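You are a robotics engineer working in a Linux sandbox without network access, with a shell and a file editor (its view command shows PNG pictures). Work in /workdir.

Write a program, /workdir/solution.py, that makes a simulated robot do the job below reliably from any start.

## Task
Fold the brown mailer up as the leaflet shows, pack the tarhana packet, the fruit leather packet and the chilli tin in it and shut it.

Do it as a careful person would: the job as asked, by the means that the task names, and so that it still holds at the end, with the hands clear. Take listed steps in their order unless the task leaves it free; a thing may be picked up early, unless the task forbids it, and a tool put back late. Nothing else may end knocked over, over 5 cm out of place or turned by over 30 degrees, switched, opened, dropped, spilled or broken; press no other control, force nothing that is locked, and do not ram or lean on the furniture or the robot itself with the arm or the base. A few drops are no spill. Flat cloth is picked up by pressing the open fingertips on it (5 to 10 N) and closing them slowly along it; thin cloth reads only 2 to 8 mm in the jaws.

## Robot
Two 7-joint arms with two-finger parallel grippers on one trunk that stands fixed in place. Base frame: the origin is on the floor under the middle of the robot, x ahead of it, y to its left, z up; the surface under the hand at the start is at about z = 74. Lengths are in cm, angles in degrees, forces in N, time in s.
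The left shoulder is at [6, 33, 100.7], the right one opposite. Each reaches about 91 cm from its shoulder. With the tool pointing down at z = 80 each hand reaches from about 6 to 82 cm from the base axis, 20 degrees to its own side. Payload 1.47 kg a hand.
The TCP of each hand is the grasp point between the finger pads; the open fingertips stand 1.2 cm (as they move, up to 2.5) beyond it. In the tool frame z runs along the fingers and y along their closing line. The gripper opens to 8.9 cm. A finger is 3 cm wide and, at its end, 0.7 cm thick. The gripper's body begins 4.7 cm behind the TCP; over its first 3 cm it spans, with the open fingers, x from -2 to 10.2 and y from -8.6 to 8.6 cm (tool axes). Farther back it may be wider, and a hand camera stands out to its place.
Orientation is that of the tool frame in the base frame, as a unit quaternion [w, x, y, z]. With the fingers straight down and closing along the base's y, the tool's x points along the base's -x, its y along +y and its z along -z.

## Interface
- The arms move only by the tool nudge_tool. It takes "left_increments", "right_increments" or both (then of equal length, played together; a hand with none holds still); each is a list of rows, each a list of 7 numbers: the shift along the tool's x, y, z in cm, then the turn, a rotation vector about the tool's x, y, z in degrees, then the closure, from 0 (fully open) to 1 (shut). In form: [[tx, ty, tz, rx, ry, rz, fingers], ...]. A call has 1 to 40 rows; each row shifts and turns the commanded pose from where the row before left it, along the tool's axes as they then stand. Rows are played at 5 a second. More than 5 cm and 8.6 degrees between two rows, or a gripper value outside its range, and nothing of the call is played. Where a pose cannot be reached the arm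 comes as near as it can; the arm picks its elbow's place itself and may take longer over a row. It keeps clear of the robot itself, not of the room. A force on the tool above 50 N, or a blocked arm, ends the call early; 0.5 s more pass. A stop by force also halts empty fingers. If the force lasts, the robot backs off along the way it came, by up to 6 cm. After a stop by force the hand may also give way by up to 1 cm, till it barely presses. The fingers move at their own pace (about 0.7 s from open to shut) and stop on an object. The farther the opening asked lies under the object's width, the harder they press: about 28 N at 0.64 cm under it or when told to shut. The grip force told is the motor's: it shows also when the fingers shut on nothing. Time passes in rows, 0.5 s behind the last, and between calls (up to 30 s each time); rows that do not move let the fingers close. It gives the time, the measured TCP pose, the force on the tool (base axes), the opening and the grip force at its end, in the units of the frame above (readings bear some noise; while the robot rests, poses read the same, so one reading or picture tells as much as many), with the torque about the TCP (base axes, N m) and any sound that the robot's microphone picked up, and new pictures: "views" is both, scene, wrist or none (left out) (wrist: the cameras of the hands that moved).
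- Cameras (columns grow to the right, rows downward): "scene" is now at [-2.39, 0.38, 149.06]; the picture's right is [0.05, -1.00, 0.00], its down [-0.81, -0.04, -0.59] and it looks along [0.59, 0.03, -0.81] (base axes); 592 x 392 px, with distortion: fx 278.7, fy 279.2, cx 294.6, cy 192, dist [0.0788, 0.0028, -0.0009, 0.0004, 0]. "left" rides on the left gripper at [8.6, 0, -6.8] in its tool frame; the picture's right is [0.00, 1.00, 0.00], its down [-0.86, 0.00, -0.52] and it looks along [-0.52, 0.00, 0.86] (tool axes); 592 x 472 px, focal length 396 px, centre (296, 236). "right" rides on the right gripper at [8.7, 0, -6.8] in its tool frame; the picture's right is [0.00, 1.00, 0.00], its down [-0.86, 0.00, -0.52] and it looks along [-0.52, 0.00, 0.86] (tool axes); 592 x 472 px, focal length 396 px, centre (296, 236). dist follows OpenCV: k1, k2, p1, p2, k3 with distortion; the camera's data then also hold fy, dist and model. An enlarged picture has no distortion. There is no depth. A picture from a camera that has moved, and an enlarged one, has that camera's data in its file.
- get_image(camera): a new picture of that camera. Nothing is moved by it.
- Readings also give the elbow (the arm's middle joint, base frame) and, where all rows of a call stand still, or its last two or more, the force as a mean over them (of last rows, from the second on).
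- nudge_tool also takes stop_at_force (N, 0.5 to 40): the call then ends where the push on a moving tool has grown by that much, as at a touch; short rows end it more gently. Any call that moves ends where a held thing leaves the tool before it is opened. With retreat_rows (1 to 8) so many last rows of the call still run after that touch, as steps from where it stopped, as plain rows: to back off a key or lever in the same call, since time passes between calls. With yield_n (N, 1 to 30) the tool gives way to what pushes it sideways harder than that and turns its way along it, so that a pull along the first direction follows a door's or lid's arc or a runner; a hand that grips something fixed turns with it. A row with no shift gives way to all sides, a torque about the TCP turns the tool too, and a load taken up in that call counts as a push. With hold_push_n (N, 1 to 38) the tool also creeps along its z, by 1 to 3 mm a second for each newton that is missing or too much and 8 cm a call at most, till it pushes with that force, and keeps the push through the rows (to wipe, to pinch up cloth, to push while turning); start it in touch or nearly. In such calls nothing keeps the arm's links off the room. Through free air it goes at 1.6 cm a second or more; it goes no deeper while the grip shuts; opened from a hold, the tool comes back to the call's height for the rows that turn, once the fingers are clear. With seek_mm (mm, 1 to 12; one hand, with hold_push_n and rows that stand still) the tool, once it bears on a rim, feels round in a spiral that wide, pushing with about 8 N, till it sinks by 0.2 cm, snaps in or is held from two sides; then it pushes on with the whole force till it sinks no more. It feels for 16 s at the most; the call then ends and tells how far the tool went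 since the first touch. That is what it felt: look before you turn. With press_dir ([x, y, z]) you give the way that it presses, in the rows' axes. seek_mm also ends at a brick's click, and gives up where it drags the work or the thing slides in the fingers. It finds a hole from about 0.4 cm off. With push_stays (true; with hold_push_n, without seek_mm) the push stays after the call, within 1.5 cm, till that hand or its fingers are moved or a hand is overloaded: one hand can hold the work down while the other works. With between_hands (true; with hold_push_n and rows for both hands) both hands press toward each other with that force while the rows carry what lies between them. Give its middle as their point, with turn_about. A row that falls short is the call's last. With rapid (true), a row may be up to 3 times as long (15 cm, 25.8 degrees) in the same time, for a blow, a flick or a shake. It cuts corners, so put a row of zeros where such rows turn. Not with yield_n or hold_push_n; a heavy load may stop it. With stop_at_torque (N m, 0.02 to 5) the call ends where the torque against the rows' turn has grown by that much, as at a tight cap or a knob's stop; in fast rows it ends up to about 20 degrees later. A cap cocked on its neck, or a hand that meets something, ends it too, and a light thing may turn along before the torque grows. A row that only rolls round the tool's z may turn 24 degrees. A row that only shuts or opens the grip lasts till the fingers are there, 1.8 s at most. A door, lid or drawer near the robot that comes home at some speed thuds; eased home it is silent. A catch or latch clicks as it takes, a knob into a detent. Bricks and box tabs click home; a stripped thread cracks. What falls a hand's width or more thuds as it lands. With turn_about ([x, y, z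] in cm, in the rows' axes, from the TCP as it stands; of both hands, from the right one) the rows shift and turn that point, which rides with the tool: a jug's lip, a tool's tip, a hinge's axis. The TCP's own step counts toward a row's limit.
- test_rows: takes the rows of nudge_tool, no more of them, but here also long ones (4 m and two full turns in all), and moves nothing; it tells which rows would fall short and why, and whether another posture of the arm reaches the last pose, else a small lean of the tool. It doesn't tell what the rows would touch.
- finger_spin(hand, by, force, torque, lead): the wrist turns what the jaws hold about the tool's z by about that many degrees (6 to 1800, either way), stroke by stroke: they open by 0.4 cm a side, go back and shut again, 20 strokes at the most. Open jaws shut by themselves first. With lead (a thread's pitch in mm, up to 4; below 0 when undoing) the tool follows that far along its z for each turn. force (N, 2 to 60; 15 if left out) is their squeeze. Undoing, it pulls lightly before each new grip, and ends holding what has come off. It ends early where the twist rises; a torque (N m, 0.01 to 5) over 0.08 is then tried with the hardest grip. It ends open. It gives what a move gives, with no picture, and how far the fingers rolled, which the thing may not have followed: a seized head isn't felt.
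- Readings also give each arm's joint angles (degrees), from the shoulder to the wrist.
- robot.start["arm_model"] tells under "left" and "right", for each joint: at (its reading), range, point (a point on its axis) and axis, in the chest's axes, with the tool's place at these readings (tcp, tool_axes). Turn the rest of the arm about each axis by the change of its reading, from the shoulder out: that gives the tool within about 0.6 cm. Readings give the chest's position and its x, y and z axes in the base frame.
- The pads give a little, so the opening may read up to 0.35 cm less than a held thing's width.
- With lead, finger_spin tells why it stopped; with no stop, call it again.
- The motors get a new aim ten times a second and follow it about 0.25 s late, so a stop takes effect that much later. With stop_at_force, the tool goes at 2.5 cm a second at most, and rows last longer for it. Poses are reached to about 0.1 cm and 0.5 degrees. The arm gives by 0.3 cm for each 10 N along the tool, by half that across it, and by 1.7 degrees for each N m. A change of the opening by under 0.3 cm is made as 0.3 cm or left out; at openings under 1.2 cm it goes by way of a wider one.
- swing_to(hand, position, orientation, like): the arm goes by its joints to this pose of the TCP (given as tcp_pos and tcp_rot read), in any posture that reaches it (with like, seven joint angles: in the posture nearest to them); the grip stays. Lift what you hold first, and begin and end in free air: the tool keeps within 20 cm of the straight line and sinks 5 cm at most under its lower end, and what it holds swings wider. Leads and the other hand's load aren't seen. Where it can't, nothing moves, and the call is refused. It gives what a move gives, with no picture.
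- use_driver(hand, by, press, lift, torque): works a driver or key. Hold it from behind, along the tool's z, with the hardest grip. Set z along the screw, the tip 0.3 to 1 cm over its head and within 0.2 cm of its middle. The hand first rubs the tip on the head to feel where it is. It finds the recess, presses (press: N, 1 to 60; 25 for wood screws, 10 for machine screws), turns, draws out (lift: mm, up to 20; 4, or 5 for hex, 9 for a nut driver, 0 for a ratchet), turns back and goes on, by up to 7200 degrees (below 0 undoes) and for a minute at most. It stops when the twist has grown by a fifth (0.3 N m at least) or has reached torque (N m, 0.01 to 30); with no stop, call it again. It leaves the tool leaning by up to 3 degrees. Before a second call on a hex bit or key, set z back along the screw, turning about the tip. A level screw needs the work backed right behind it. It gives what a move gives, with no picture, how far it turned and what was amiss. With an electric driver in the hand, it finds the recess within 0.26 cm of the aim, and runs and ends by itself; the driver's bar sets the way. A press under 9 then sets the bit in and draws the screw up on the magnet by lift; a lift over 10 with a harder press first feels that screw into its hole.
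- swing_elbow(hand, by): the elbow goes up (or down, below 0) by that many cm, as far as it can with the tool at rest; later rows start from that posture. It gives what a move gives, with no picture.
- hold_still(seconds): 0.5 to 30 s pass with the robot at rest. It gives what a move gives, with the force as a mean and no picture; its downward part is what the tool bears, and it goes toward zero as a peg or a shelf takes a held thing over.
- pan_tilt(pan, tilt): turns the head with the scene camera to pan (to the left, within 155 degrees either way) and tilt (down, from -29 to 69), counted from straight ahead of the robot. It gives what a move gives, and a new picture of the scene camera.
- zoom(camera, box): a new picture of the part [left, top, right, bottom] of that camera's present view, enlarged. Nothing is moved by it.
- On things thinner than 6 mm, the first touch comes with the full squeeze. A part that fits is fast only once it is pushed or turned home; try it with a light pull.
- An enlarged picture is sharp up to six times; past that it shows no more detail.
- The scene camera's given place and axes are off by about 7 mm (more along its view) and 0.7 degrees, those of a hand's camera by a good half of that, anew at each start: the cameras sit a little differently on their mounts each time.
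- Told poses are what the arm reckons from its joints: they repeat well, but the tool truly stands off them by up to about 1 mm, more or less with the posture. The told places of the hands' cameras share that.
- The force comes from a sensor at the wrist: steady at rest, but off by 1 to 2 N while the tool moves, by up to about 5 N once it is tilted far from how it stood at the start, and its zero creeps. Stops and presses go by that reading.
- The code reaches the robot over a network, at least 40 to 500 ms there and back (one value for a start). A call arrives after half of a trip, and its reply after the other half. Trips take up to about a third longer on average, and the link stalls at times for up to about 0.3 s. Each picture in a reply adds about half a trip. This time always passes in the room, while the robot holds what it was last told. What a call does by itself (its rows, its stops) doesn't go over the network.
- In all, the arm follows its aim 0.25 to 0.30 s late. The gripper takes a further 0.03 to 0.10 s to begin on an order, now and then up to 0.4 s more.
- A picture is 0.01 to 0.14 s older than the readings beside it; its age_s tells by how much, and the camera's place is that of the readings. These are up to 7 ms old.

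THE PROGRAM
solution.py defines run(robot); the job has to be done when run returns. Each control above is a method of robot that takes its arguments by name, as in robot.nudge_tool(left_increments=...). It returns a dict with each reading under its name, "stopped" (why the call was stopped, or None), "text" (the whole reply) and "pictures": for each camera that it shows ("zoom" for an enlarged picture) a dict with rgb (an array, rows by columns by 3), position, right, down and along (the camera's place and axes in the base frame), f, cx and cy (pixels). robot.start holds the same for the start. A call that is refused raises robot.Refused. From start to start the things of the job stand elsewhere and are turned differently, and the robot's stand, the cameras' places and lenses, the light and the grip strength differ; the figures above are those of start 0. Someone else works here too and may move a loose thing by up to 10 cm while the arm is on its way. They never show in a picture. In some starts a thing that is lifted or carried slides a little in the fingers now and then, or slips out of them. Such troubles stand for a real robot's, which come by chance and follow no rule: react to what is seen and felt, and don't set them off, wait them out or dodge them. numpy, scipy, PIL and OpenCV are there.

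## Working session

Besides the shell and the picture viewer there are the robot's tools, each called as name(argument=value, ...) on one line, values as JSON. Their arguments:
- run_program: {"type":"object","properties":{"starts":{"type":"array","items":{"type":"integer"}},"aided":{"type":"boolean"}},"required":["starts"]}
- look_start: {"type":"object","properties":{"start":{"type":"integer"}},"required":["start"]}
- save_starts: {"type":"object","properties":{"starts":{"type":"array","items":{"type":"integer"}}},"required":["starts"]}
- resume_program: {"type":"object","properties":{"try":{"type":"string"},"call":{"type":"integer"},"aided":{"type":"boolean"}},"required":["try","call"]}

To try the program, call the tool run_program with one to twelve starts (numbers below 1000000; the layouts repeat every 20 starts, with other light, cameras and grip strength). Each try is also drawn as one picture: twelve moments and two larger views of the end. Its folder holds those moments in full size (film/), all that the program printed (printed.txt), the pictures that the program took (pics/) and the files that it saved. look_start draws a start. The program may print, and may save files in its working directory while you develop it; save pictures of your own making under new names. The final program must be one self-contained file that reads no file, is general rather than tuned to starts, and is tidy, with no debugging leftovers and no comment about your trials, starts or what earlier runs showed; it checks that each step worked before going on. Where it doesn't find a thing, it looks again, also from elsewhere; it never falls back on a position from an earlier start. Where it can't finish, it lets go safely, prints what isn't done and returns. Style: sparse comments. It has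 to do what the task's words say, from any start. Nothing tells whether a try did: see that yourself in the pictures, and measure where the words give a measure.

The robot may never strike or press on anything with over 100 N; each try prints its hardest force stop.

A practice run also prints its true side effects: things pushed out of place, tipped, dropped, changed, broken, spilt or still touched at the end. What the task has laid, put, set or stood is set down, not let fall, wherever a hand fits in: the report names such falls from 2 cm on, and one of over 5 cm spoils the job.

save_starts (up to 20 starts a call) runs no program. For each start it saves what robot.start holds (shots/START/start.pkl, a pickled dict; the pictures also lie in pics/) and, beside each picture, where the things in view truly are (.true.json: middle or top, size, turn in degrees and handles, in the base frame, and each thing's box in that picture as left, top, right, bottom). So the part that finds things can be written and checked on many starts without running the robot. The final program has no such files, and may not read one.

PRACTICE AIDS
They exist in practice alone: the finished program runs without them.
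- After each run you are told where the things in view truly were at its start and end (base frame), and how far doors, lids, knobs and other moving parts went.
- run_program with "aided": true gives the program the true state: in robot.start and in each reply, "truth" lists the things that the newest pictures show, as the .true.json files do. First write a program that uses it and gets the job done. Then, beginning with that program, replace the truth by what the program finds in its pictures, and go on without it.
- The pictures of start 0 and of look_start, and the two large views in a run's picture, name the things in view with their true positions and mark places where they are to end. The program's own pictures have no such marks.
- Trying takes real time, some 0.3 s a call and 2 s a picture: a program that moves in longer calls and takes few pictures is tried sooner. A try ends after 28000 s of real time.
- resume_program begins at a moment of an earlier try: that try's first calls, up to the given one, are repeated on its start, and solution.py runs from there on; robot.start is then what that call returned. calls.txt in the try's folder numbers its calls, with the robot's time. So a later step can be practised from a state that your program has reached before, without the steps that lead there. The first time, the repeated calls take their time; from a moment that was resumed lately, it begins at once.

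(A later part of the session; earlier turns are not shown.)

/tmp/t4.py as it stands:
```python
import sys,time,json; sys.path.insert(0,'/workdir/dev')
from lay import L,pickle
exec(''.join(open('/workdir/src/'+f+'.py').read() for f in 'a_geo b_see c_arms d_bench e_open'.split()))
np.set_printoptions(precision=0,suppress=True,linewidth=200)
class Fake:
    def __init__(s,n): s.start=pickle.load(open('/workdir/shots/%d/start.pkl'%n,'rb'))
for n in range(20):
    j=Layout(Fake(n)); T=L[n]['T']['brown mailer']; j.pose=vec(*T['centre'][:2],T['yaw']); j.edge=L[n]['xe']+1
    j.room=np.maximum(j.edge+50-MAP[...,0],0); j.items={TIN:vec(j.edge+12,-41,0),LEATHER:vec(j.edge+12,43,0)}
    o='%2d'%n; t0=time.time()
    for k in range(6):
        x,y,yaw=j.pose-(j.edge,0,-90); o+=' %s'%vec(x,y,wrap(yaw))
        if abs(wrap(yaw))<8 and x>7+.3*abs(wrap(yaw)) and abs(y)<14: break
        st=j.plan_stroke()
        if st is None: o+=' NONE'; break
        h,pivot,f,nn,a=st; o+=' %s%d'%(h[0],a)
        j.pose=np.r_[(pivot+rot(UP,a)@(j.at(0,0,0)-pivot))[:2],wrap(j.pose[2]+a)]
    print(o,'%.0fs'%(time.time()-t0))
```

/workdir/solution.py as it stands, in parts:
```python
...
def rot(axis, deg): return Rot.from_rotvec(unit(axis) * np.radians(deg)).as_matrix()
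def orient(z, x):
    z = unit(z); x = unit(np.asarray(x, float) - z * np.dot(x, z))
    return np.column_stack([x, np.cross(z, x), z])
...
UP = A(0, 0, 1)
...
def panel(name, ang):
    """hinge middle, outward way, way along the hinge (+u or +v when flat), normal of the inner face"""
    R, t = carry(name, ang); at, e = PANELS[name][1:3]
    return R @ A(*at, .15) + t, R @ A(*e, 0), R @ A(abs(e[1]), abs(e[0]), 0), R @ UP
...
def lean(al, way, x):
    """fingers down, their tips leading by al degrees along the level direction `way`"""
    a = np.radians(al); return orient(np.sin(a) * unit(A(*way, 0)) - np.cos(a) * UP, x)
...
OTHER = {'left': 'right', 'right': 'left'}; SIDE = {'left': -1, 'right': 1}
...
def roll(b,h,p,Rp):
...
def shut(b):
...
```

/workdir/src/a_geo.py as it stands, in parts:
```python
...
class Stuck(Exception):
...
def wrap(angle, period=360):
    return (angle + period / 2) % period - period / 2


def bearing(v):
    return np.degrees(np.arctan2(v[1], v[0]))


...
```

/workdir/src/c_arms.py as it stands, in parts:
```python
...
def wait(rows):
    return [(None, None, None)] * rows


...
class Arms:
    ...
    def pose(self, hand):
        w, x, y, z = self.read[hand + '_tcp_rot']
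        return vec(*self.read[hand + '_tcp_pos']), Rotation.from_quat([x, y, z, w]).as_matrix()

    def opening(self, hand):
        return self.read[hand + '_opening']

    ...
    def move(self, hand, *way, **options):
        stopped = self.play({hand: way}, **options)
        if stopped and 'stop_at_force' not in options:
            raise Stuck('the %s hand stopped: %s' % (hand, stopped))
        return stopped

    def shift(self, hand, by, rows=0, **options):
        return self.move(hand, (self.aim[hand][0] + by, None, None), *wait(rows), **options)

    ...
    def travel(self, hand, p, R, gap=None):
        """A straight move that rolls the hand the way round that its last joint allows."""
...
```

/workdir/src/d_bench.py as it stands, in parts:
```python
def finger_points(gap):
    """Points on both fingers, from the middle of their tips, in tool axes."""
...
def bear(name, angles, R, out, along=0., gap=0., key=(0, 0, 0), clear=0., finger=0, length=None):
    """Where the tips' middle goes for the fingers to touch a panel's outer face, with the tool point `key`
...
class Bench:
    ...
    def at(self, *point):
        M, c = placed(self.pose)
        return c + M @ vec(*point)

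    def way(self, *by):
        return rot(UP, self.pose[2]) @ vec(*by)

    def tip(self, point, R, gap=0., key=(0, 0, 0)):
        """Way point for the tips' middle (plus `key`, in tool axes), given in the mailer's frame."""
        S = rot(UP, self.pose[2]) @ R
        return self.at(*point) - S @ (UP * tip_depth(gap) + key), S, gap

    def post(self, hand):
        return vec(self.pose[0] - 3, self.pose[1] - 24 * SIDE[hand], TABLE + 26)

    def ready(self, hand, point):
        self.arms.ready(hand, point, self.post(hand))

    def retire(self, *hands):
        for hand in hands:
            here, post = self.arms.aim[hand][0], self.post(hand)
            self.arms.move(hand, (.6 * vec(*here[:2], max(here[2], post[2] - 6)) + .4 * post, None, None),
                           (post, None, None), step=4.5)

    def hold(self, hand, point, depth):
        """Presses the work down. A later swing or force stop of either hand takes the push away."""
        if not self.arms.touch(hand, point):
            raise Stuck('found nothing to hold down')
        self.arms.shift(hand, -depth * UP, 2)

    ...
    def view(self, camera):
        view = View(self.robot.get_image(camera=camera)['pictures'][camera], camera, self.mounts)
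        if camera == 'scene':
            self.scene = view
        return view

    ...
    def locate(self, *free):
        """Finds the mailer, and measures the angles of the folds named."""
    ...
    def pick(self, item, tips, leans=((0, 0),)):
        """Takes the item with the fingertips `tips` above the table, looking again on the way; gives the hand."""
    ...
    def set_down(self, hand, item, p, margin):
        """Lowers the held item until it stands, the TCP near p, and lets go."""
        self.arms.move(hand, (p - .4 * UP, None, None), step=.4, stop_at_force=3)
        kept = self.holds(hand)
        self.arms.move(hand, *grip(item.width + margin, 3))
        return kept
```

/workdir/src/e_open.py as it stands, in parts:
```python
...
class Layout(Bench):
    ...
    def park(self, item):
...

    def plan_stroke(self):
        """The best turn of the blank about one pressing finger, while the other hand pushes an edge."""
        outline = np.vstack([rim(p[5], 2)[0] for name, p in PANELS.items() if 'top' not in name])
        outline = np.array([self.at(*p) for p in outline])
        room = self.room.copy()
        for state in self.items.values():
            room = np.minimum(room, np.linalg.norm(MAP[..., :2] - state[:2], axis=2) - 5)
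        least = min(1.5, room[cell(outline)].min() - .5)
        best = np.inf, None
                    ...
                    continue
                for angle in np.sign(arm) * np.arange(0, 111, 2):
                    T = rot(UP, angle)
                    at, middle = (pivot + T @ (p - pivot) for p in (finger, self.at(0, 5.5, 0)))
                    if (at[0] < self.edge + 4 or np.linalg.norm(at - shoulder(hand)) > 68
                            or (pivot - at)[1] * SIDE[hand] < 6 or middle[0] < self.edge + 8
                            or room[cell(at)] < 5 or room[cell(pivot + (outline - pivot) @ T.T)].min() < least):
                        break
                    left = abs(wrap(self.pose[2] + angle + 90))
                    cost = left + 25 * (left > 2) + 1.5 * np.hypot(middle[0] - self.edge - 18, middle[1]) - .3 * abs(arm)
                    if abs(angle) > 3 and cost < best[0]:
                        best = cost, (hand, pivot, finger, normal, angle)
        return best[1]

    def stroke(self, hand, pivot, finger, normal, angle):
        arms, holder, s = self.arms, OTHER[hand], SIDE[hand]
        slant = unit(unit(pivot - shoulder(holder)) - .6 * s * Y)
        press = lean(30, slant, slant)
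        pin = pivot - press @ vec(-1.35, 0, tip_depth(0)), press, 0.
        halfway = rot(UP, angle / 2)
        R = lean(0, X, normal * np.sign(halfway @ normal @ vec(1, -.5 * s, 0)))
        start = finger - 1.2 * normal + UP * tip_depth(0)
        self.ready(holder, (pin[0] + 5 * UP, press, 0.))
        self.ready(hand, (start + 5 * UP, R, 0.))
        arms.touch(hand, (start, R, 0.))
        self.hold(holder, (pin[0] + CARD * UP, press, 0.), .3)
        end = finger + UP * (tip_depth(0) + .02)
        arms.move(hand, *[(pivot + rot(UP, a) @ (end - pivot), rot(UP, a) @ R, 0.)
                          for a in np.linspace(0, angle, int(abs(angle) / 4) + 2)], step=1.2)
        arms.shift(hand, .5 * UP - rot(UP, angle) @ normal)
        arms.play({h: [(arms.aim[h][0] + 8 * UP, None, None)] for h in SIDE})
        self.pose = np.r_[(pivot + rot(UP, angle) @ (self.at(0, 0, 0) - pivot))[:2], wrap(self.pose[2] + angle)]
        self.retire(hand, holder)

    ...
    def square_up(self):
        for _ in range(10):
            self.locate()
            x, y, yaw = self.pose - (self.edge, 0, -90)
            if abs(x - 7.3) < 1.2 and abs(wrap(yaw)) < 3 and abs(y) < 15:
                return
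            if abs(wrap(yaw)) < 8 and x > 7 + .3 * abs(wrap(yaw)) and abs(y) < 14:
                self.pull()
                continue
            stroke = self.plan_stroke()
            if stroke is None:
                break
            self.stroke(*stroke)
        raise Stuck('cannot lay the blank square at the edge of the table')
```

```bash
cd /workdir && python3 - <<'EOF'
s=open('src/e_open.py').read()
s=s.replace('''                    left = abs(wrap(self.pose[2] + angle + 90))
                    cost = left + 25 * (left > 2) + 1.5 * np.hypot(middle[0] - self.edge - 18, middle[1]) - .3 * abs(arm)
                    if abs(angle) > 3 and cost < best[0]:
''','''                    pose = self.turned(pivot, angle)
                    rest = abs(wrap(pose[2] + 90))
                    cost = rest + 1.5 * np.hypot(middle[0] - self.edge - 18, middle[1]) - .3 * abs(arm)
                    cost += 0 if self.pullable(pose, 2) else 25 + 2 * max(0, 30 - rest) + 2 * max(0, 20 - abs(angle))
                    if abs(angle) > 3 and cost < best[0]:
''')
s=s.replace('''    def plan_stroke(self):''','''    def turned(self, pivot, angle):
        centre = pivot + rot(UP, angle) @ (self.at(0, 0, 0) - pivot)
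        return vec(centre[0], centre[1], wrap(self.pose[2] + angle))

    def pullable(self, pose, margin=0):
        askew = abs(wrap(pose[2] + 90))
        return askew < 8 - 2 * margin and self.edge + 7 + .3 * askew + margin < pose[0] < 65 - margin \\
            and abs(pose[1]) < 14 - margin

    def plan_stroke(self):''')
s=s.replace("self.pose = np.r_[(pivot + rot(UP, angle) @ (self.at(0, 0, 0) - pivot))[:2], wrap(self.pose[2] + angle)]","self.pose = self.turned(pivot, angle)")
s=s.replace("if abs(x - 7.3) < 1.2 and","if 5.5 < x < 8.5 and").replace("if abs(wrap(yaw)) < 8 and x > 7 + .3 * abs(wrap(yaw)) and abs(y) < 14:","if self.pullable(self.pose):")
open('src/e_open.py','w').write(s)
s=open('src/d_bench.py').read()
s=s.replace("vec(self.pose[0] - 3, self.pose[1]","vec(np.clip(self.pose[0] - 3, 40, 52), self.pose[1]")
open('src/d_bench.py','w').write(s)
s=open('/tmp/t4.py').read()
s=s.replace("if abs(wrap(yaw))<8 and x>7+.3*abs(wrap(yaw)) and abs(y)<14: break","if j.pullable(j.pose): break")
open('/tmp/t4.py','w').write(s)
EOF
python3 /tmp/t4.py | cut -c1-150
cat > src/f_fold.py <<'EOF'


class Folder(Layout):
    """Folds the walls. A crease springs back by about two fifths, so each is bent well past square."""

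    def pinch_front(self, hand, angle=None):
        """Takes the front wall from above as a handle and sets it to `angle`; gives the grip's place and axes."""
        s = SIDE[hand]

        def place(angle):
            hinge, out, along, _ = panel('front', {'front': angle})
            return hinge + 3 * out + 4.2 * s * along, orient(-out - .33 * s * along, s * X), out

        p, R, out = place(self.angles['front'])
        self.ready(hand, self.tip(p + 6 * out, R, 3.5))
        self.arms.move(hand, self.tip(p + out, R, 3.5), step=2)
        self.arms.move(hand, self.tip(p, R), *wait(4))
        if self.arms.opening(hand) < .15:
            raise Stuck('missed the front wall')
        if angle:
            p, R, _ = place(angle)
            self.arms.move(hand, self.tip(p, R))
            self.angles['front'] = angle
        return p, R

    def unpinch(self, hand, p, R):
        self.arms.move(hand, self.tip(p + .6 * UP, R, 3), *wait(3), self.tip(p + vec(0, -.5, 7), R, 3))

    def raise_front(self):
        """Ramps the overhanging front wall up on the side of a finger."""
        hand = 'left' if self.pose[1] > 0 else 'right'
        holder, s, arms = OTHER[hand], SIDE[hand], self.arms
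        press, R = lean(40, s * X, -s * X), lean(35, Y, Y)

        def under(angle):
            return bear('front', {'front': angle}, R, 4.2, 3.5 * s, key=(1.55, 0, 0))

        start = under(0) - .9 * R[:, 0]
        self.ready(holder, self.tip((-8 * s, 6, 14), press, WIDE))
        self.ready(hand, self.tip(start - 10 * R[:, 2], R))
        self.hold(holder, self.tip((0, 6.5, 1.1), press, WIDE), 1.1)
        arms.move(hand, self.tip(start, R), step=1)
        arms.move(hand, *[self.tip(under(a), R) for a in range(-5, 146, 5)], step=.6)
        arms.rest(8)
        arms.move(hand, *[self.tip(under(a), R) for a in range(140, 59, -10)], self.tip((6 * s, -12, 10), R), step=2)
        arms.move(holder, self.tip((-2 * s, 6.5, 4), press, WIDE))
        self.retire(hand, holder)
        self.angles['front'] = 80
        self.locate('front')

    def raise_back(self):
        """Lifts the blank by its front wall to get a finger under a wing, and swings the lid up by it."""
        arms, gap = self.arms, 5.
        low, flat, press = lean(48, -X, Y), lean(75, -X, Y), lean(35, X, -X)
        finger = np.sign(low[0, 1])
        key = vec(0, finger * gap / 2, 0)

        def under(angle):
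            R = rot(X, .75 * (angle - 12)) @ flat
            return self.tip(bear('right wing', {'back': angle}, R, 2.1, .9, gap, key, finger=finger), R, gap)

        p, R = self.pinch_front('left')
        self.pose = vec(max(44, self.edge + 7.5), 0, -90)
        arms.move('left', self.tip(p + .3 * UP, R), step=1.5, turn=2)
        self.ready('right', self.tip((22, 18.5, 6), low, gap, key))
        arms.move('left', self.tip(p + 8.5 * UP, R), step=2)
        arms.move('right', self.tip((16, 18.5, .6), low, gap, key), self.tip((11, 18.5, .6), low, gap, key),
                  self.tip((10.3, 18.3, 3), flat, gap, key), step=1.5)
        arms.move('left', self.tip(p, R), step=2)
        self.unpinch('left', p, R)
        arms.move('left', self.tip((-2, -.5, 9), press), self.tip((-2, -.5, 3), press))
        arms.move('left', self.tip((-2, -.5, .1), press), step=.4)
        arms.move('right', *map(under, range(20, 101, 5)), *wait(4), *map(under, range(95, 54, -5)), step=1.2)
        arms.move('left', self.tip((-4, -.5, 8), press), self.tip((-13.5, -1.5, 8), press))
        self.hold('left', self.tip((-13.5, -1.5, 1.1), press), 1.1)
        arms.move('right', *map(under, range(55, 136, 5)), *wait(10), *map(under, range(130, 64, -5)), step=1.2)
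        arms.shift('right', self.way(7, 0, 0))
        arms.move('left', self.tip((-14, -1.5, 4), press))
        self.retire(*SIDE)
        self.angles['back'] = 76
        self.locate('front', 'back', 'lid')

    def overbend_back(self, top):
        """Tips the lid forward from behind, then bears on the back wall itself."""
        arms, press, key = self.arms, lean(35, X, -X), vec(-1.4, 0, 0)

        def behind(angle, out, along=-2.5, clear=0):
            R = lean(np.interp(angle, [70, 110], [20, 0]), Y, Y)
            hinge, e, _, normal = panel('back', {'back': angle})
            points = (finger_points(0) - key) @ R.T
            depth = (points[out + points @ e < 22.2] @ normal).max() + CARD / 2 + clear
            return self.tip(hinge + out * e + along * X - depth * normal, R, 0, key)

        first = self.angles['back'] - 6
        p, R, _ = behind(first, 20.3, 2, 1)
        self.ready('right', (p + self.way(16, 0, 1), R, 0))
        self.ready('left', self.tip((-15, -1.5, 8), press))
        self.hold('left', self.tip((-13.5, -1.5, 1.1), press), 1.1)
        arms.move('right', (p, R, 0), *[behind(a, 20.3, 2) for a in np.linspace(first, 125, 11)],
                  behind(125, 12), behind(128, 4.6), *[behind(a, 4.6) for a in (132, 136, 140)], step=1.8)
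        arms.move('right', *[behind(a, 4.6) for a in np.linspace(140, top, 12)], step=.3)
        arms.rest(6)
        arms.move('right', *[behind(a, 4.6) for a in np.linspace(top, 128, 9)], behind(125, 12),
                  *[behind(a, 20.3, 2) for a in range(125, 74, -5)], step=2)
        arms.shift('right', 6 * UP)
        arms.move('left', self.tip((-14, -1.5, 4), press))
        self.retire(*SIDE)
        self.angles.update({'back': .585 * top, 'left back ear': -35, 'right back ear': -35})
        self.locate('front', 'back', 'lid')

    def fold_ears(self, hand, top=152):
        arms, s, holder = self.arms, SIDE[hand], OTHER[hand]
        held = self.pinch_front(holder, 89)
        R = lean(55, -s * X, Y)
        for ear, f in ((hand + ' front ear', 1), (hand + ' back ear', -1)):
            def outside(angle, clear=0.):
                out = np.interp(angle, [60, 100, 125, 150], [4.3, 3.2, 3.2, 4])
                key = (1.3 * f * np.clip((90 - angle) / 20, -1, 1), 0, 0)
                return bear(ear, {**self.angles, ear: angle}, R, out, .8 * f, key=key, clear=clear)

            first = self.angles.get(ear, 0) - 5
            start = outside(first, 1.)
            if f == 1:
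                self.ready(hand, self.tip(start + vec(7 * s, 0, 5), R))
            arms.move(hand, self.tip(start + vec(5 * s, 0, 2), R), self.tip(start, R), step=2.5)
            arms.move(hand, *[self.tip(outside(a), R) for a in (*np.arange(first, top, 10), top)], *wait(2), step=1)
            arms.rest(4)
            arms.move(hand, *[self.tip(outside(a), R) for a in np.arange(top, 69, -10)], step=1.5)
            arms.shift(hand, self.way(7 * s, 0, 2))
            self.angles[ear] = 88
        self.unpinch(holder, *held)
        self.retire(hand, holder)

    def side_angles(self, hand, outer, top, inner):
        return {hand + ' outer': outer, hand + ' top': top, hand + ' inner': inner}

    def crease_side(self, hand, p, held):
        """Lifts the box a little to get a finger under the side flap, stands that up and starts its roll."""
        arms, s, gap, along = self.arms, SIDE[hand], 4.5, -2.3
        R = lean(45, -s * X, -Y)
        finger = np.sign(s * R[0, 1])
        key = vec(0, finger * gap / 2, 0)

        def under(*angles):
            return self.tip(bear(hand + ' inner', self.side_angles(hand, *angles), R, 3.8, along, gap, key,
                                 finger=finger), R, gap)

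        self.ready(hand, self.tip((25 * s, along, 8), R, gap, key))
        arms.move(OTHER[hand], self.tip(p + 3.5 * UP, held), step=2)
        arms.move(hand, *[self.tip((u * s, along, .5), R, gap, key) for u in (24, 19.3)], step=1.5)
        arms.move(OTHER[hand], self.tip(p, held), step=1.5)
        arms.move(hand, *[under(a, 0, 0) for a in range(15, 91, 5)], *wait(4),
                  *[under(90, .6 * a, .4 * a) for a in range(10, 111, 10)], *wait(5), step=1)
        arms.move(hand, *[under(90, .6 * a, .4 * a) for a in range(100, 49, -10)],
                  *[under(a, 30, 15) for a in range(85, 39, -5)], step=1.5)
        arms.shift(hand, self.way(4 * s, 0, 4))
        self.angles.update(self.side_angles(hand, 52, 35, 25))

    def roll_in(self, hand):
        """Straddles the wall, squeezes its inner half down against it and presses till the tabs click."""
        arms, s, along, inner = self.arms, SIDE[hand], -.8, hand + ' inner'

        def axes(slant):
            return rot(UP, -.8 * s * slant) @ lean(slant, -s * X, -Y)

        finger = -np.sign(s * axes(12)[0, 1])

        def over(*angles):
            R = axes(12)
            return bear(inner, self.side_angles(hand, *angles), R, 3.9, along, 6.2, (0, finger * 3.1, 0), finger=finger)

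        def astride(total):
            top = min(total - 10, 98)
            hinge, out, side, normal = panel(inner, self.side_angles(hand, 90, top, total - top))
            p = hinge + np.interp(total, [105, 150], [3.9, 4.9]) * out - CARD / 2 * normal + along * side
            slant = np.interp(total, [100, 140], [12, 0])
            gap = (9.47 + np.interp(total, [95, 120], [1, .1]) - s * p[0]) / np.cos(np.radians(slant))
            return self.tip(p, axes(slant), gap, (0, finger * gap / 2, 0))

        now = vec(*(self.angles[name] for name in self.side_angles(hand, 0, 0, 0)))
        start, R = over(*(now - (12, 0, 0))), axes(12)
        self.ready(hand, self.tip(start + vec(s, 0, 7), R, 6.2))
        arms.move(hand, self.tip(start, R, 6.2), step=2)
        path = [*np.linspace(now - (5, 0, 0), (89, *now[1:]), 8), *np.linspace((89, *now[1:]), (89, 50, 45), 6)]
        arms.move(hand, *[self.tip(over(*a), R, 6.2) for a in path], *wait(2), step=1)
        arms.move(hand, *map(astride, (100, 110, 120, 130, 140, 150, 157)), *wait(2), step=.4)
        R, clicks = axes(0), arms.clicks
        arms.move(hand, *[self.tip((s * (9.47 - max(gap, 1) / 2), along, 1), R, gap)
                          for gap in (2.2, 2.2, 1.7, 1.7, 1.3, 1.3, .95, .95, .6)], *wait(3), step=.4)
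        arms.move(hand, self.tip((8.98 * s, along, 1.5), R, 3), *wait(3), self.tip((8.98 * s, -1.5, 8), R, 3),
                  self.tip((8.98 * s, -1.5, 8), R), *wait(2), self.tip((8.98 * s, -1.5, 6.4), R))
        arms.move(hand, self.tip((8.98 * s, -1.5, 4.5), R), step=.2, stop_at_force=18)
        arms.move(hand, self.tip((8.98 * s, -1.5, 9), R))
        self.angles.update(self.side_angles(hand, 90, 90, 90))
        return arms.clicks - clicks

    def fold_side(self, hand):
        self.locate('front')
        held = self.pinch_front(OTHER[hand], 89)
        self.crease_side(hand, *held)
        clicks = self.roll_in(hand)
        self.unpinch(OTHER[hand], *held)
        self.retire(*SIDE)
        if not clicks:
            raise Stuck('the tabs of the %s wall did not click in' % hand)

    def ears(self):
        for hand in SIDE:
            self.locate('front', 'back')
            self.fold_ears(hand)

    def sides(self):
        for hand in ('right', 'left'):
            self.fold_side(hand)
EOF
cat > src/g_shut.py <<'EOF'


# item, fingertips' height, where it is set down (u, v), where it is pushed to (u)
PACKING = ((LEATHER, .6, (-2, .3), -5.45), (TIN, 1.3, (2, -2.7), 4.8), (TARHANA, 2., (-.65, .8), None))


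class Packer(Folder):
    def hold_wall(self, hand, v, depth):
        s = SIDE[hand]
        self.hold(hand, self.tip((8.95 * s, v, 6.2), lean(70, -s * X, -Y)), depth)

    def ready_wall(self, hand, v):
        s = SIDE[hand]
        self.ready(hand, self.tip((11 * s, v, 9), lean(70, -s * X, -Y)))

    def pack(self, item, tips, spot, goal):
        arms, R, (u, v) = self.arms, lean(0, Y, -Y), spot
        self.locate()
        hand = self.pick(item, tips)
        if hand is None:
            self.park(item)
            return self.pack(item, tips, spot, goal)
        s, gap = SIDE[hand], arms.gap[hand]
        arms.shift(hand, 3 * UP)
        arms.travel(hand, *self.tip((20 * s, v, tips + 4), R, gap))
        arms.move(hand, *[self.tip((a, v, tips + w), R, gap) for a, w in ((17 * s, 7.2), (u, 7.2), (u, 1.5))])
        self.set_down(hand, item, self.tip((u, v, tips + CARD), R, gap)[0], .4)
        arms.move(hand, self.tip((u, v, 8), R, item.width + .4), step=1.5)
        if goal:
            d, w = np.sign(goal), item.height - .4
            behind = u - d * (item.width / 2 + 1.4)
            self.ready_wall(OTHER[hand], -1)
            arms.move(hand, self.tip((behind, v, 6), R), *wait(3), self.tip((behind, v, w), R))
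            self.hold_wall(OTHER[hand], -1, .5)
            end = goal - d * (item.width / 2 + .8)
            arms.move(hand, self.tip((end, v, w), R), step=.6)
            arms.shift(OTHER[hand], 3 * UP)
            arms.move(hand, self.tip((end - .5 * d, v, w), R), self.tip((end - .5 * d, v, 8), R))
        arms.move(hand, self.tip((u, -1, 11), R), self.tip((20 * s, -2, 16), R), step=4)
        self.retire(*SIDE)
        del self.items[item]

    def pack_all(self):
        for entry in PACKING:
            self.pack(*entry)

    def fold_wing(self, hand, top=157):
        """Bends a wing of the standing lid in, while the other hand pinches the lid's top."""
        arms, s, holder, wing = self.arms, SIDE[hand], OTHER[hand], hand + ' wing'
        self.locate('lid')
        hinge, out, along, _ = panel('flap', self.angles)
        p = hinge - out - 2.5 * s * along
        held = rot(X, bearing(out[[2, 1]]) * -1) @ lean(25, s * X, s * X)
        self.ready(holder, self.tip(p - 10 * held[:, 2], held, 4))
        arms.move(holder, self.tip(p - .6 * held[:, 2], held, 4), step=2)
        arms.move(holder, self.tip(p, held), *wait(4))
        R = lean(60, -s * X, Y)

        def outside(angle, clear=0.):
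            key = (-1.3 * np.clip((90 - angle) / 20, -1, 1), 0, 0)
            return bear(wing, {**self.angles, wing: angle}, R, 3.7, .5, key=key, clear=clear)

        start = outside(0, 1.)
        self.ready(hand, self.tip(start + vec(7 * s, 0, 3), R))
        arms.move(hand, self.tip(start + vec(4 * s, 0, 1), R), self.tip(start, R), step=2.5)
        arms.move(hand, *[self.tip(outside(a), R) for a in (*np.arange(0, top, 10), top)], *wait(2), step=1)
        arms.rest(4)
        arms.move(hand, *[self.tip(outside(a), R) for a in np.arange(top, 69, -10)], step=1.5)
        arms.shift(hand, self.way(8 * s, 0, 2))
        arms.move(holder, self.tip(p - .4 * held[:, 2], held, 3), *wait(3), self.tip(p - 10 * held[:, 2], held, 3))
        self.retire(*SIDE)
        self.angles[wing] = 91

    def wings(self):
        for hand in ('right', 'left'):
            self.fold_wing(hand)

    def crease_flap(self):
        """Turns the flap down in a pinch. It is left springy, for its spring keeps the lid shut."""
        arms = self.arms
        self.locate('lid')

        def pinch(lid, flap, out=1.6, gap=0.):
            hinge, e, along, _ = panel('flap', {**self.angles, 'lid': lid, 'flap': flap})
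            return self.tip(hinge + out * e + along, orient(-e, -along), gap)

        lid = self.angles['lid']
        self.ready('right', pinch(lid, 0, 9, 4))
        self.ready_wall('left', 3)
        self.hold_wall('left', 3, .7)
        arms.move('right', pinch(lid, 0, 2.1, 4), step=2)
        arms.move('right', pinch(lid, 0), *wait(4))
        arms.move('right', *[pinch(lid + (-44 - lid) * f, 110 * f) for f in np.linspace(0, 1, 23)], step=1.5)
        arms.rest(3.5)
        arms.move('right', *[pinch(k - 44, 110 - .68 * k) for k in range(4, 66, 5)], *wait(5), pinch(14, 66),
                  pinch(10, 66, 2.2, 4), *wait(3), pinch(10, 66, 7, 4))
        self.angles.update(lid=3, flap=61)

    def close_lid(self):
        """Straddles lid and flap, squeezes the flap in behind the front wall and presses the lid home."""
        arms = self.arms

        def axes(pitch):
            R = rot(X, pitch) @ lean(0, Y, -X)
            return R, R[:, 1] * np.sign(R[1, 1])

        def on_lid(lid, out, gap, pitch=0):
            (hinge, e, _, normal), (R, back) = panel('lid', {**self.angles, 'lid': lid}), axes(pitch)
            return self.tip(hinge + out * e - CARD / 2 * normal - back * gap / 2 + X, R, gap)

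        def astride(lid, flap, pitch):
            angles = {**self.angles, 'lid': lid, 'flap': flap}
            (hinge, _, _, normal), (R, back) = panel('lid', angles), axes(pitch)
            fold, e, _, inside = panel('flap', angles)
            p = fold + 3.8 * e - CARD / 2 * inside
            gap = ((p - hinge) @ normal + CARD / 2) / -(back @ normal)
            return self.tip(p + back * gap / 2 + X, R, gap)

        p, R, gap = on_lid(0, 9, 8.8)
        arms.move('right', *[(p + self.way(0, v, w), R, gap) for v, w in ((-4, 11), (1, 9), (1, 0))])
        arms.move('right', *[on_lid(a, 9 + .026 * a, 8.8) for a in range(0, 51, 5)], *wait(2), step=1)
        arms.move('right', *[astride(*a) for a in (
            (50, 45, -5), (50, 55, -3), (50, 65, 2), (51, 75, 8), (52, 85, 13), (53, 95, 17), (54, 104, 20),
            (56, 108, 20), (60, 108, 20), (64, 107, 20), (67, 107, 20), (70, 105, 20), (73, 104, 20))], *wait(2), step=.5)
        arms.shift('left', self.way(-4, 0, 3))
        arms.move('right', on_lid(73, 8.5, 8, 5), *[on_lid(a, 9, 8) for a in (76, 80, 84, 88)], step=.7)
        arms.move('right', on_lid(96, 9, 8), step=.2, stop_at_force=12)
        arms.shift('right', 10 * UP)
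        self.retire(*SIDE)
        self.angles.update(lid=90, flap=90)
        self.locate('lid')

    def back(self):
        self.overbend_back(162)


STAGES = ['survey', 'clear_table', 'square_up', 'raise_front', 'raise_back', 'back', 'ears', 'sides', 'pack_all', 'wings',
          'crease_flap', 'close_lid']
EOF
cat > dev/shim.py <<'EOF'


import pickle, traceback
np.set_printoptions(precision=1, suppress=True, linewidth=200)
NAMES = {'front wall': 'front', 'back wall': 'back', 'lid': 'lid', 'tuck flap': 'flap'}
for h_ in SIDE:
    NAMES.update({h_ + ' front ear': h_ + ' front ear', h_ + ' back ear': h_ + ' back ear', h_ + ' outer wall': h_ + ' outer',
                  h_ + ' wall top': h_ + ' top', h_ + ' inner wall': h_ + ' inner', h_ + ' lid wing': h_ + ' wing'})
def short(n): return {'front': 'F', 'back': 'B', 'lid': 'lid', 'flap': 'flap'}.get(n) or ''.join(w[0] for w in n.split())
class Spy:
    def __init__(s, robot):
        s.r, s.start, s.n, s.T, s.fresh, s.pics, s.job, s.log = robot, robot.start, CALL0, {}, [], [], None, open('log.txt', 'w')
        s.clock = robot.start.get('clock', 0)
    def say(s, *a, loud=False):
        t = '[%d %.0fs] ' % (s.n, s.clock) + ' '.join(map(str, a)); print(t, file=s.log, flush=True)
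        if loud: print(t)
    def __getattr__(s, name):
        def call(**kw):
            s.n += 1
            try: r = getattr(s.r, name)(**kw)
            except Exception as e: s.say('REFUSED', name, str(e)[:200], loud=True); raise
            s.clock = r.get('clock', s.clock)
            if r.get('truth'):
                s.fresh = [t['name'] for t in r['truth']]; s.T.update({t['name']: t for t in r['truth']})
            for k, p in r.get('pictures', {}).items():
                s.pics.append(dict(n=s.n, cam=k, pic=p, truth=r.get('truth'), pose=s.job.pose, angles=dict(s.job.angles), mounts=dict(s.job.mounts), stage=s.stage))
            fn = '/'.join(f.name for f in traceback.extract_stack()[-6:-1] if f.name not in ('move', 'play', 'shift', 'run', 'w', '<module>'))
            if r.get('heard'): s.say('heard', r['heard'], fn)
            if r.get('stopped') and 'as much as was asked' not in r['stopped']: s.say('STOP', fn, r['stopped'][:150], loud=True)
            for l in r.get('text', '').split('\n'):
                if l and l.split(':')[0] not in r and not l.startswith(('truth', 'pic', 'stopped')): s.say('LINE', fn, l[:200], loud=True)
            if name == 'nudge_tool':
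                for h in SIDE:
                    if h + '_increments' in kw:
                        e = vec(*r[h + '_tcp_pos']) - s.job.arms.aim[h][0]; F = vec(*r[h + '_ft_force']); j = r[h + '_joint angles']
                        odd = not r['stopped'] and np.linalg.norm(e) > .35 + np.linalg.norm(F) / 18
                        s.say('   ', fn, h[0], 'e', e, 'F', F, 'o', r[h + '_opening'], r[h + '_gripper_force'], np.round(j).astype(int), 'OFF' if odd else '', loud=odd)
            return r
        return call
    def truth(s, all=False):
        m = s.T.get('brown mailer'); j = s.job
        if not m or j.pose is None: return 'pose %s' % j.pose + ' ' + ' '.join('%s=%.0f' % (short(k), a) for k, a in j.angles.items() if k in ('front', 'back', 'lid', 'flap'))
        o = 'pose %s err %s' % (j.pose, wrap(j.pose - vec(*m['centre'][:2], m['yaw'])))
        for n, k in NAMES.items():
            t = s.T.get('brown mailer ' + n)
            if t and 'brown mailer ' + n in s.fresh and abs(t['now'] - j.angles.get(k, 0)) > (-1 if all and abs(t['now']) > 1 else 2.5): o += ' %s=%.0f/%.0f' % (short(k), t['now'], j.angles.get(k, 0))
        return o
def watch(name):
    f = getattr(Packer, name)
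    def w(self, *a, **k):
        r = f(self, *a, **k); spy = self.robot
        if name == 'locate': spy.say('locate', spy.truth(True))
        elif name == 'pick':
            t = spy.T.get(a[0].name); spy.say('pick', a[0].name, r, self.items[a[0]], t and (t['centre'], t['yaw']))
        else: spy.say(name, [getattr(x, 'name', x) for x in a if not isinstance(x, np.ndarray)], r)
        return r
    setattr(Packer, name, w)
for n_ in ('locate', 'pick', 'stroke', 'pull', 'seek', 'calibrate', 'roll_in'): watch(n_)
def run(robot):
    spy = Spy(robot); job = spy.job = Packer(spy); states = {}; spy.stage = 'start'
    if STATE:
        st = pickle.loads(STATE); job.mounts.update(st.pop('mounts')); job.items = {i: st['items'][i.name] for i in ITEMS if i.name in st['items']}; del st['items']
        job.arms.gap = st.pop('gap'); job.__dict__.update(st); job.view('scene')
    try:
        for stage in STAGES[STAGES.index(FIRST):STAGES.index(LAST) + 1]:
            states[stage] = (spy.n, pickle.dumps(dict(pose=job.pose, angles=job.angles, mounts=job.mounts, edge=job.edge, room=None if job.room is None else job.room.astype('f2'), gap=job.arms.gap, items={i.name: v for i, v in job.items.items()})))
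            spy.stage = stage; getattr(job, stage)(); spy.say('==', stage, spy.truth(), loud=stage in LOUD)
    except Exception as e:
        spy.say('FAILED', stage, repr(e), '/'.join('%s:%d' % (f.name, f.lineno) for f in traceback.extract_tb(e.__traceback__)[1:]), spy.truth(), loud=True)
    pickle.dump(states, open('states.pkl', 'wb')); pickle.dump(spy.pics, open('pics.pkl', 'wb'))
EOF
cat > build.py <<'EOF'
"""build.py [first last] [RUN]  -> dev solution.py"""
import sys,glob,pickle,zlib,py_compile,os
a=sys.argv[1:]+[None]*3; first,last,run=a[0] or 'survey',a[1] or 'close_lid',a[2]
src=''.join(open(f).read() for f in sorted(glob.glob('/workdir/src/[a-g]_*.py')))
n,st=0,None
if run:
    d=glob.glob('/workdir/runs/'+run+'*')[0]; n,st=pickle.load(open(d+'/states.pkl','rb'))[first]; print(os.path.basename(d),'call',n)
src+='\nimport zlib\nFIRST,LAST,CALL0,LOUD=%r,%r,%d,%r\nSTATE=%s\n'%(first,last,n,os.environ.get('LOUD',last).split(),'zlib.decompress(%r)'%zlib.compress(st) if st else None)+open('/workdir/dev/shim.py').read()
open('/workdir/solution.py','w').write(src); py_compile.compile('/workdir/solution.py',doraise=True)
EOF
python3 build.py survey square_up
```

```text
 0 [ 20.   5. -46.] l46 [11. -4.  0.] 0s
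 1 [  21.    5. -105.] l50 [ 19.  -1. -55.] r56 [13. -1.  1.] 0s
 2 [17. -6. 28.] r-28 [13.  1.  0.] 0s
 3 [10. 10. -1.] 0s
 4 [ 20.   5. -99.] l44 [ 19.   0. -55.] r54 [13.  0. -1.] 0s
 5 [  18.   12. -109.] l48 [ 16.   7. -61.] r58 [14.  5. -3.] 0s
 6 [ 13.   2. -16.] l16 [11. -0.  0.] 0s
 7 [ 29.   9. 120.] l-78 [25. 10. 42.] l-42 [26.  8.  0.] 0s
 8 [  18.    6. -132.] l60 [ 14.   1. -72.] r72 [12. -2.  0.] 0s
 9 [15. -6. 15.] r-16 [12. -0. -1.] 0s
10 [  32.   -7. -150.] l58 [ 22.   6. -92.] r62 [ 19.   4. -30.] l30 [14. -2.  0.] 0s
11 [ 18.  10. 155.] r-48 [ 20.   5. 107.] r-52 [18. 10. 55.] l-26 [12.  5. 29.] r-28 [10. 12.  1.] 0s
12 [ 19. -13. -63.] l18 [ 18. -16. -45.] l-20 [ 25. -13. -65.] l18 [ 24. -17. -47.] r20 [ 20. -14. -27.] l-20 [ 23.  -7. -47.] r20 0s
13 [12.  0. -6.] 0s
14 [  22.    1. -109.] l54 [ 20.  -5. -55.] r56 [14. -5.  1.] 0s
15 [  32.    8. -157.] l76 [ 26.   4. -81.] r52 [ 21.   6. -29.] l28 [15. -3. -1.] 0s
16 [ 20. -12. 149.] r-76 [14. -6. 73.] l-42 [15. -2. 31.] r-30 [10.  5.  1.] 0s
17 [16. -0.  7.] 0s
18 [ 15. -13. -15.] r16 [ 14. -11.   1.] 0s
19 [ 16.   0. 124.] r-50 [18.  6. 74.] l-74 [14. -2.  0.] 0s
```

run_program(starts=[12,11], aided=true)

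```text
start 12: the program ran to its end; ended at 42 s after 35 calls; force stops 0; side effects: none; picture: runs/044_start12/film.png
truly, at the start (base frame, cm): brown mailer middle [56.4, -12.8, 74.1], turned -153.0 degrees; tarhana packet middle [69.7, 14.5, 75.4], turned -177.0 degrees; brown mailer inside top [56.5, -13.2, 74.3], turned -153.0 degrees; fruit leather packet middle [52.9, 24.4, 75.0], turned -66.0 degrees; chilli tin middle [49.7, -45.9, 75.5], turned -147.0 degrees; brown mailer right back ear middle [50.0, -26.0, 74.1], turned to 0.0 degrees (shut 90.0, open 0.0); brown mailer right lid wing middle [55.5, -33.3, 74.1], turned to 0.0 degrees (shut 90.0, open 0.0); brown mailer front wall middle [52.3, -4.9, 74.1], turned to 0.0 degrees (shut 90.0, open 0.0); brown mailer right wall top middle [42.9, -19.8, 74.1], turned to 0.0 degrees (shut 90.0, open 0.0); brown mailer right inner wall middle [40.2, -21.2, 74.1], turned to 0.0 degrees (shut 90.0, open 0.0); brown mailer right outer wall middle [45.6, -18.4, 74.1], turned to 0.0 degrees (shut 90.0, open 0.0); brown mailer left front ear middle [62.7, 0.4, 74.1], turned to -0.0 degrees (shut 90.0, open 0.0); brown mailer lid middle [64.5, -28.5, 74.1], turned to -0.0 degrees (shut 90.0, open 0.0); brown mailer back wall middle [60.5, -20.7, 74.1], turned to -0.0 degrees (shut 90.0, open 0.0); brown mailer right front ear middle [41.9, -10.4, 74.1], turned to -0.0 degrees (shut 90.0, open 0.0); brown mailer tuck flap middle [68.3, -35.9, 74.1], turned to -0.0 degrees (shut 90.0, open 0.0)
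truly, at the end (base frame, cm): brown mailer middle [56.4, -12.8, 74.1], turned -153.0 degrees; tarhana packet middle [69.7, 14.5, 75.4], turned -177.0 degrees; brown mailer inside top [56.5, -13.2, 74.3], turned -153.0 degrees; fruit leather packet middle [52.9, 24.4, 75.0], turned -66.0 degrees; chilli tin middle [49.7, -45.9, 75.5], turned -147.0 degrees; brown mailer right inner wall middle [40.2, -21.2, 74.1], turned to 0.0 degrees (shut 90.0, open 0.0); brown mailer right lid wing middle [55.5, -33.3, 74.1], turned to 0.0 degrees (shut 90.0, open 0.0); brown mailer right back ear middle [50.0, -26.0, 74.1], turned to 0.0 degrees (shut 90.0, open 0.0)
truly, parts that move: brown mailer right back ear turns from 90 (shut) to 0 (open) degrees: 0 at the start, 0 to 0 on the way, 0 at the end; brown mailer right lid wing turns from 90 (shut) to 0 (open) degrees: 0 at the start, 0 to 0 on the way, 0 at the end; brown mailer front wall turns from 90 (shut) to 0 (open) degrees: 0 at the start, 0 to 0 on the way, 0 at the end; brown mailer right wall top turns from 90 (shut) to 0 (open) degrees: 0 at the start, 0 to 0 on the way, 0 at the end; brown mailer right inner wall turns from 90 (shut) to 0 (open) degrees: 0 at the start, 0 to 0 on the way, 0 at the end; brown mailer right outer wall turns from 90 (shut) to 0 (open) degrees: 0 at the start, 0 to 0 on the way, 0 at the end; brown mailer left front ear turns from 90 (shut) to 0 (open) degrees: -0 at the start, -0 to -0 on the way, -0 at the end; brown mailer lid turns from 90 (shut) to 0 (open) degrees: -0 at the start, -0 to -0 on the way, -0 at the end
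[35 42s] FAILED survey Stuck('cannot find the mailer') survey:682/w:1314/locate:644 pose None

start 11: the program ran to its end; ended at 104 s after 73 calls; force stops 0; side effects: none; picture: runs/044_start11/film.png
truly, at the start (base frame, cm): brown mailer middle [66.7, 9.8, 74.1], turned 65.0 degrees; tarhana packet middle [62.8, 37.6, 75.4], turned -151.0 degrees; brown mailer inside top [66.3, 9.9, 74.3], turned 65.0 degrees; fruit leather packet middle [83.5, 41.2, 75.0], turned 130.0 degrees; chilli tin middle [77.0, -17.3, 75.5], turned 127.0 degrees; brown mailer left inner wall middle [58.9, -6.7, 74.1], turned to 0.0 degrees (shut 90.0, open 0.0); brown mailer left back ear middle [53.7, 2.9, 74.1], turned to 0.0 degrees (shut 90.0, open 0.0); brown mailer left wall top middle [60.2, -4.0, 74.1], turned to 0.0 degrees (shut 90.0, open 0.0); brown mailer left lid wing middle [46.2, 8.2, 74.1], turned to 0.0 degrees (shut 90.0, open 0.0); brown mailer left outer wall middle [61.5, -1.2, 74.1], turned to 0.0 degrees (shut 90.0, open 0.0); brown mailer tuck flap middle [43.2, 20.9, 74.1], turned to -0.0 degrees (shut 90.0, open 0.0); brown mailer right lid wing middle [55.0, 26.6, 74.1], turned to 0.0 degrees (shut 90.0, open 0.0); brown mailer left front ear middle [69.6, -4.6, 74.1], turned to -0.0 degrees (shut 90.0, open 0.0); brown mailer lid middle [50.8, 17.3, 74.1], turned to -0.0 degrees (shut 90.0, open 0.0); brown mailer back wall middle [58.6, 13.6, 74.1], turned to -0.0 degrees (shut 90.0, open 0.0); brown mailer right back ear middle [63.8, 24.1, 74.1], turned to 0.0 degrees (shut 90.0, open 0.0)
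truly, at the end (base frame, cm): brown mailer middle [66.7, 9.8, 74.1], turned 65.0 degrees; tarhana packet middle [68.3, 43.6, 75.4], turned -145.0 degrees; brown mailer inside top [66.3, 9.9, 74.3], turned 65.0 degrees; fruit leather packet middle [55.9, 48.1, 75.0], turned 141.0 degrees; chilli tin middle [77.0, -17.3, 75.5], turned 127.0 degrees; brown mailer left front ear middle [69.6, -4.6, 74.1], turned to -0.0 degrees (shut 90.0, open 0.0); brown mailer right inner wall middle [74.5, 26.2, 74.1], turned to 0.0 degrees (shut 90.0, open 0.0); brown mailer left inner wall middle [58.9, -6.7, 74.1], turned to 0.0 degrees (shut 90.0, open 0.0); brown mailer left wall top middle [60.2, -4.0, 74.1], turned to 0.0 degrees (shut 90.0, open 0.0); brown mailer right back ear middle [63.8, 24.1, 74.1], turned to 0.0 degrees (shut 90.0, open 0.0); brown mailer right wall top middle [73.2, 23.5, 74.1], turned to 0.0 degrees (shut 90.0, open 0.0); brown mailer left outer wall middle [61.5, -1.2, 74.1], turned to 0.0 degrees (shut 90.0, open 0.0); brown mailer right lid wing middle [55.0, 26.6, 74.1], turned to 0.0 degrees (shut 90.0, open 0.0); brown mailer right outer wall middle [71.9, 20.7, 74.1], turned to 0.0 degrees (shut 90.0, open 0.0); brown mailer front wall middle [74.7, 5.9, 74.1], turned to 0.0 degrees (shut 90.0, open 0.0); brown mailer left back ear middle [53.7, 2.9, 74.1], turned to 0.0 degrees (shut 90.0, open 0.0)
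truly, parts that move: brown mailer left inner wall turns from 90 (shut) to 0 (open) degrees: 0 at the start, 0 to 0 on the way, 0 at the end; brown mailer left back ear turns from 90 (shut) to 0 (open) degrees: 0 at the start, 0 to 0 on the way, 0 at the end; brown mailer left wall top turns from 90 (shut) to 0 (open) degrees: 0 at the start, 0 to 0 on the way, 0 at the end; brown mailer left lid wing turns from 90 (shut) to 0 (open) degrees: 0 at the start, 0 to 0 on the way, 0 at the end; brown mailer left outer wall turns from 90 (shut) to 0 (open) degrees: 0 at the start, 0 to 0 on the way, 0 at the end; brown mailer tuck flap turns from 90 (shut) to 0 (open) degrees: -0 at the start, -0 to -0 on the way, -0 at the end; brown mailer right lid wing turns from 90 (shut) to 0 (open) degrees: 0 at the start, 0 to 0 on the way, 0 at the end; brown mailer left front ear turns from 90 (shut) to 0 (open) degrees: -0 at the start, -0 to -0 on the way, -0 at the end
[73 104s] FAILED clear_table Stuck('cannot get hold of the chilli tin') clear_table:814/park:789/w:1314/pick:750 pose [66.8  9.7 64.6] err [ 0.1 -0.1 -0.4]
```

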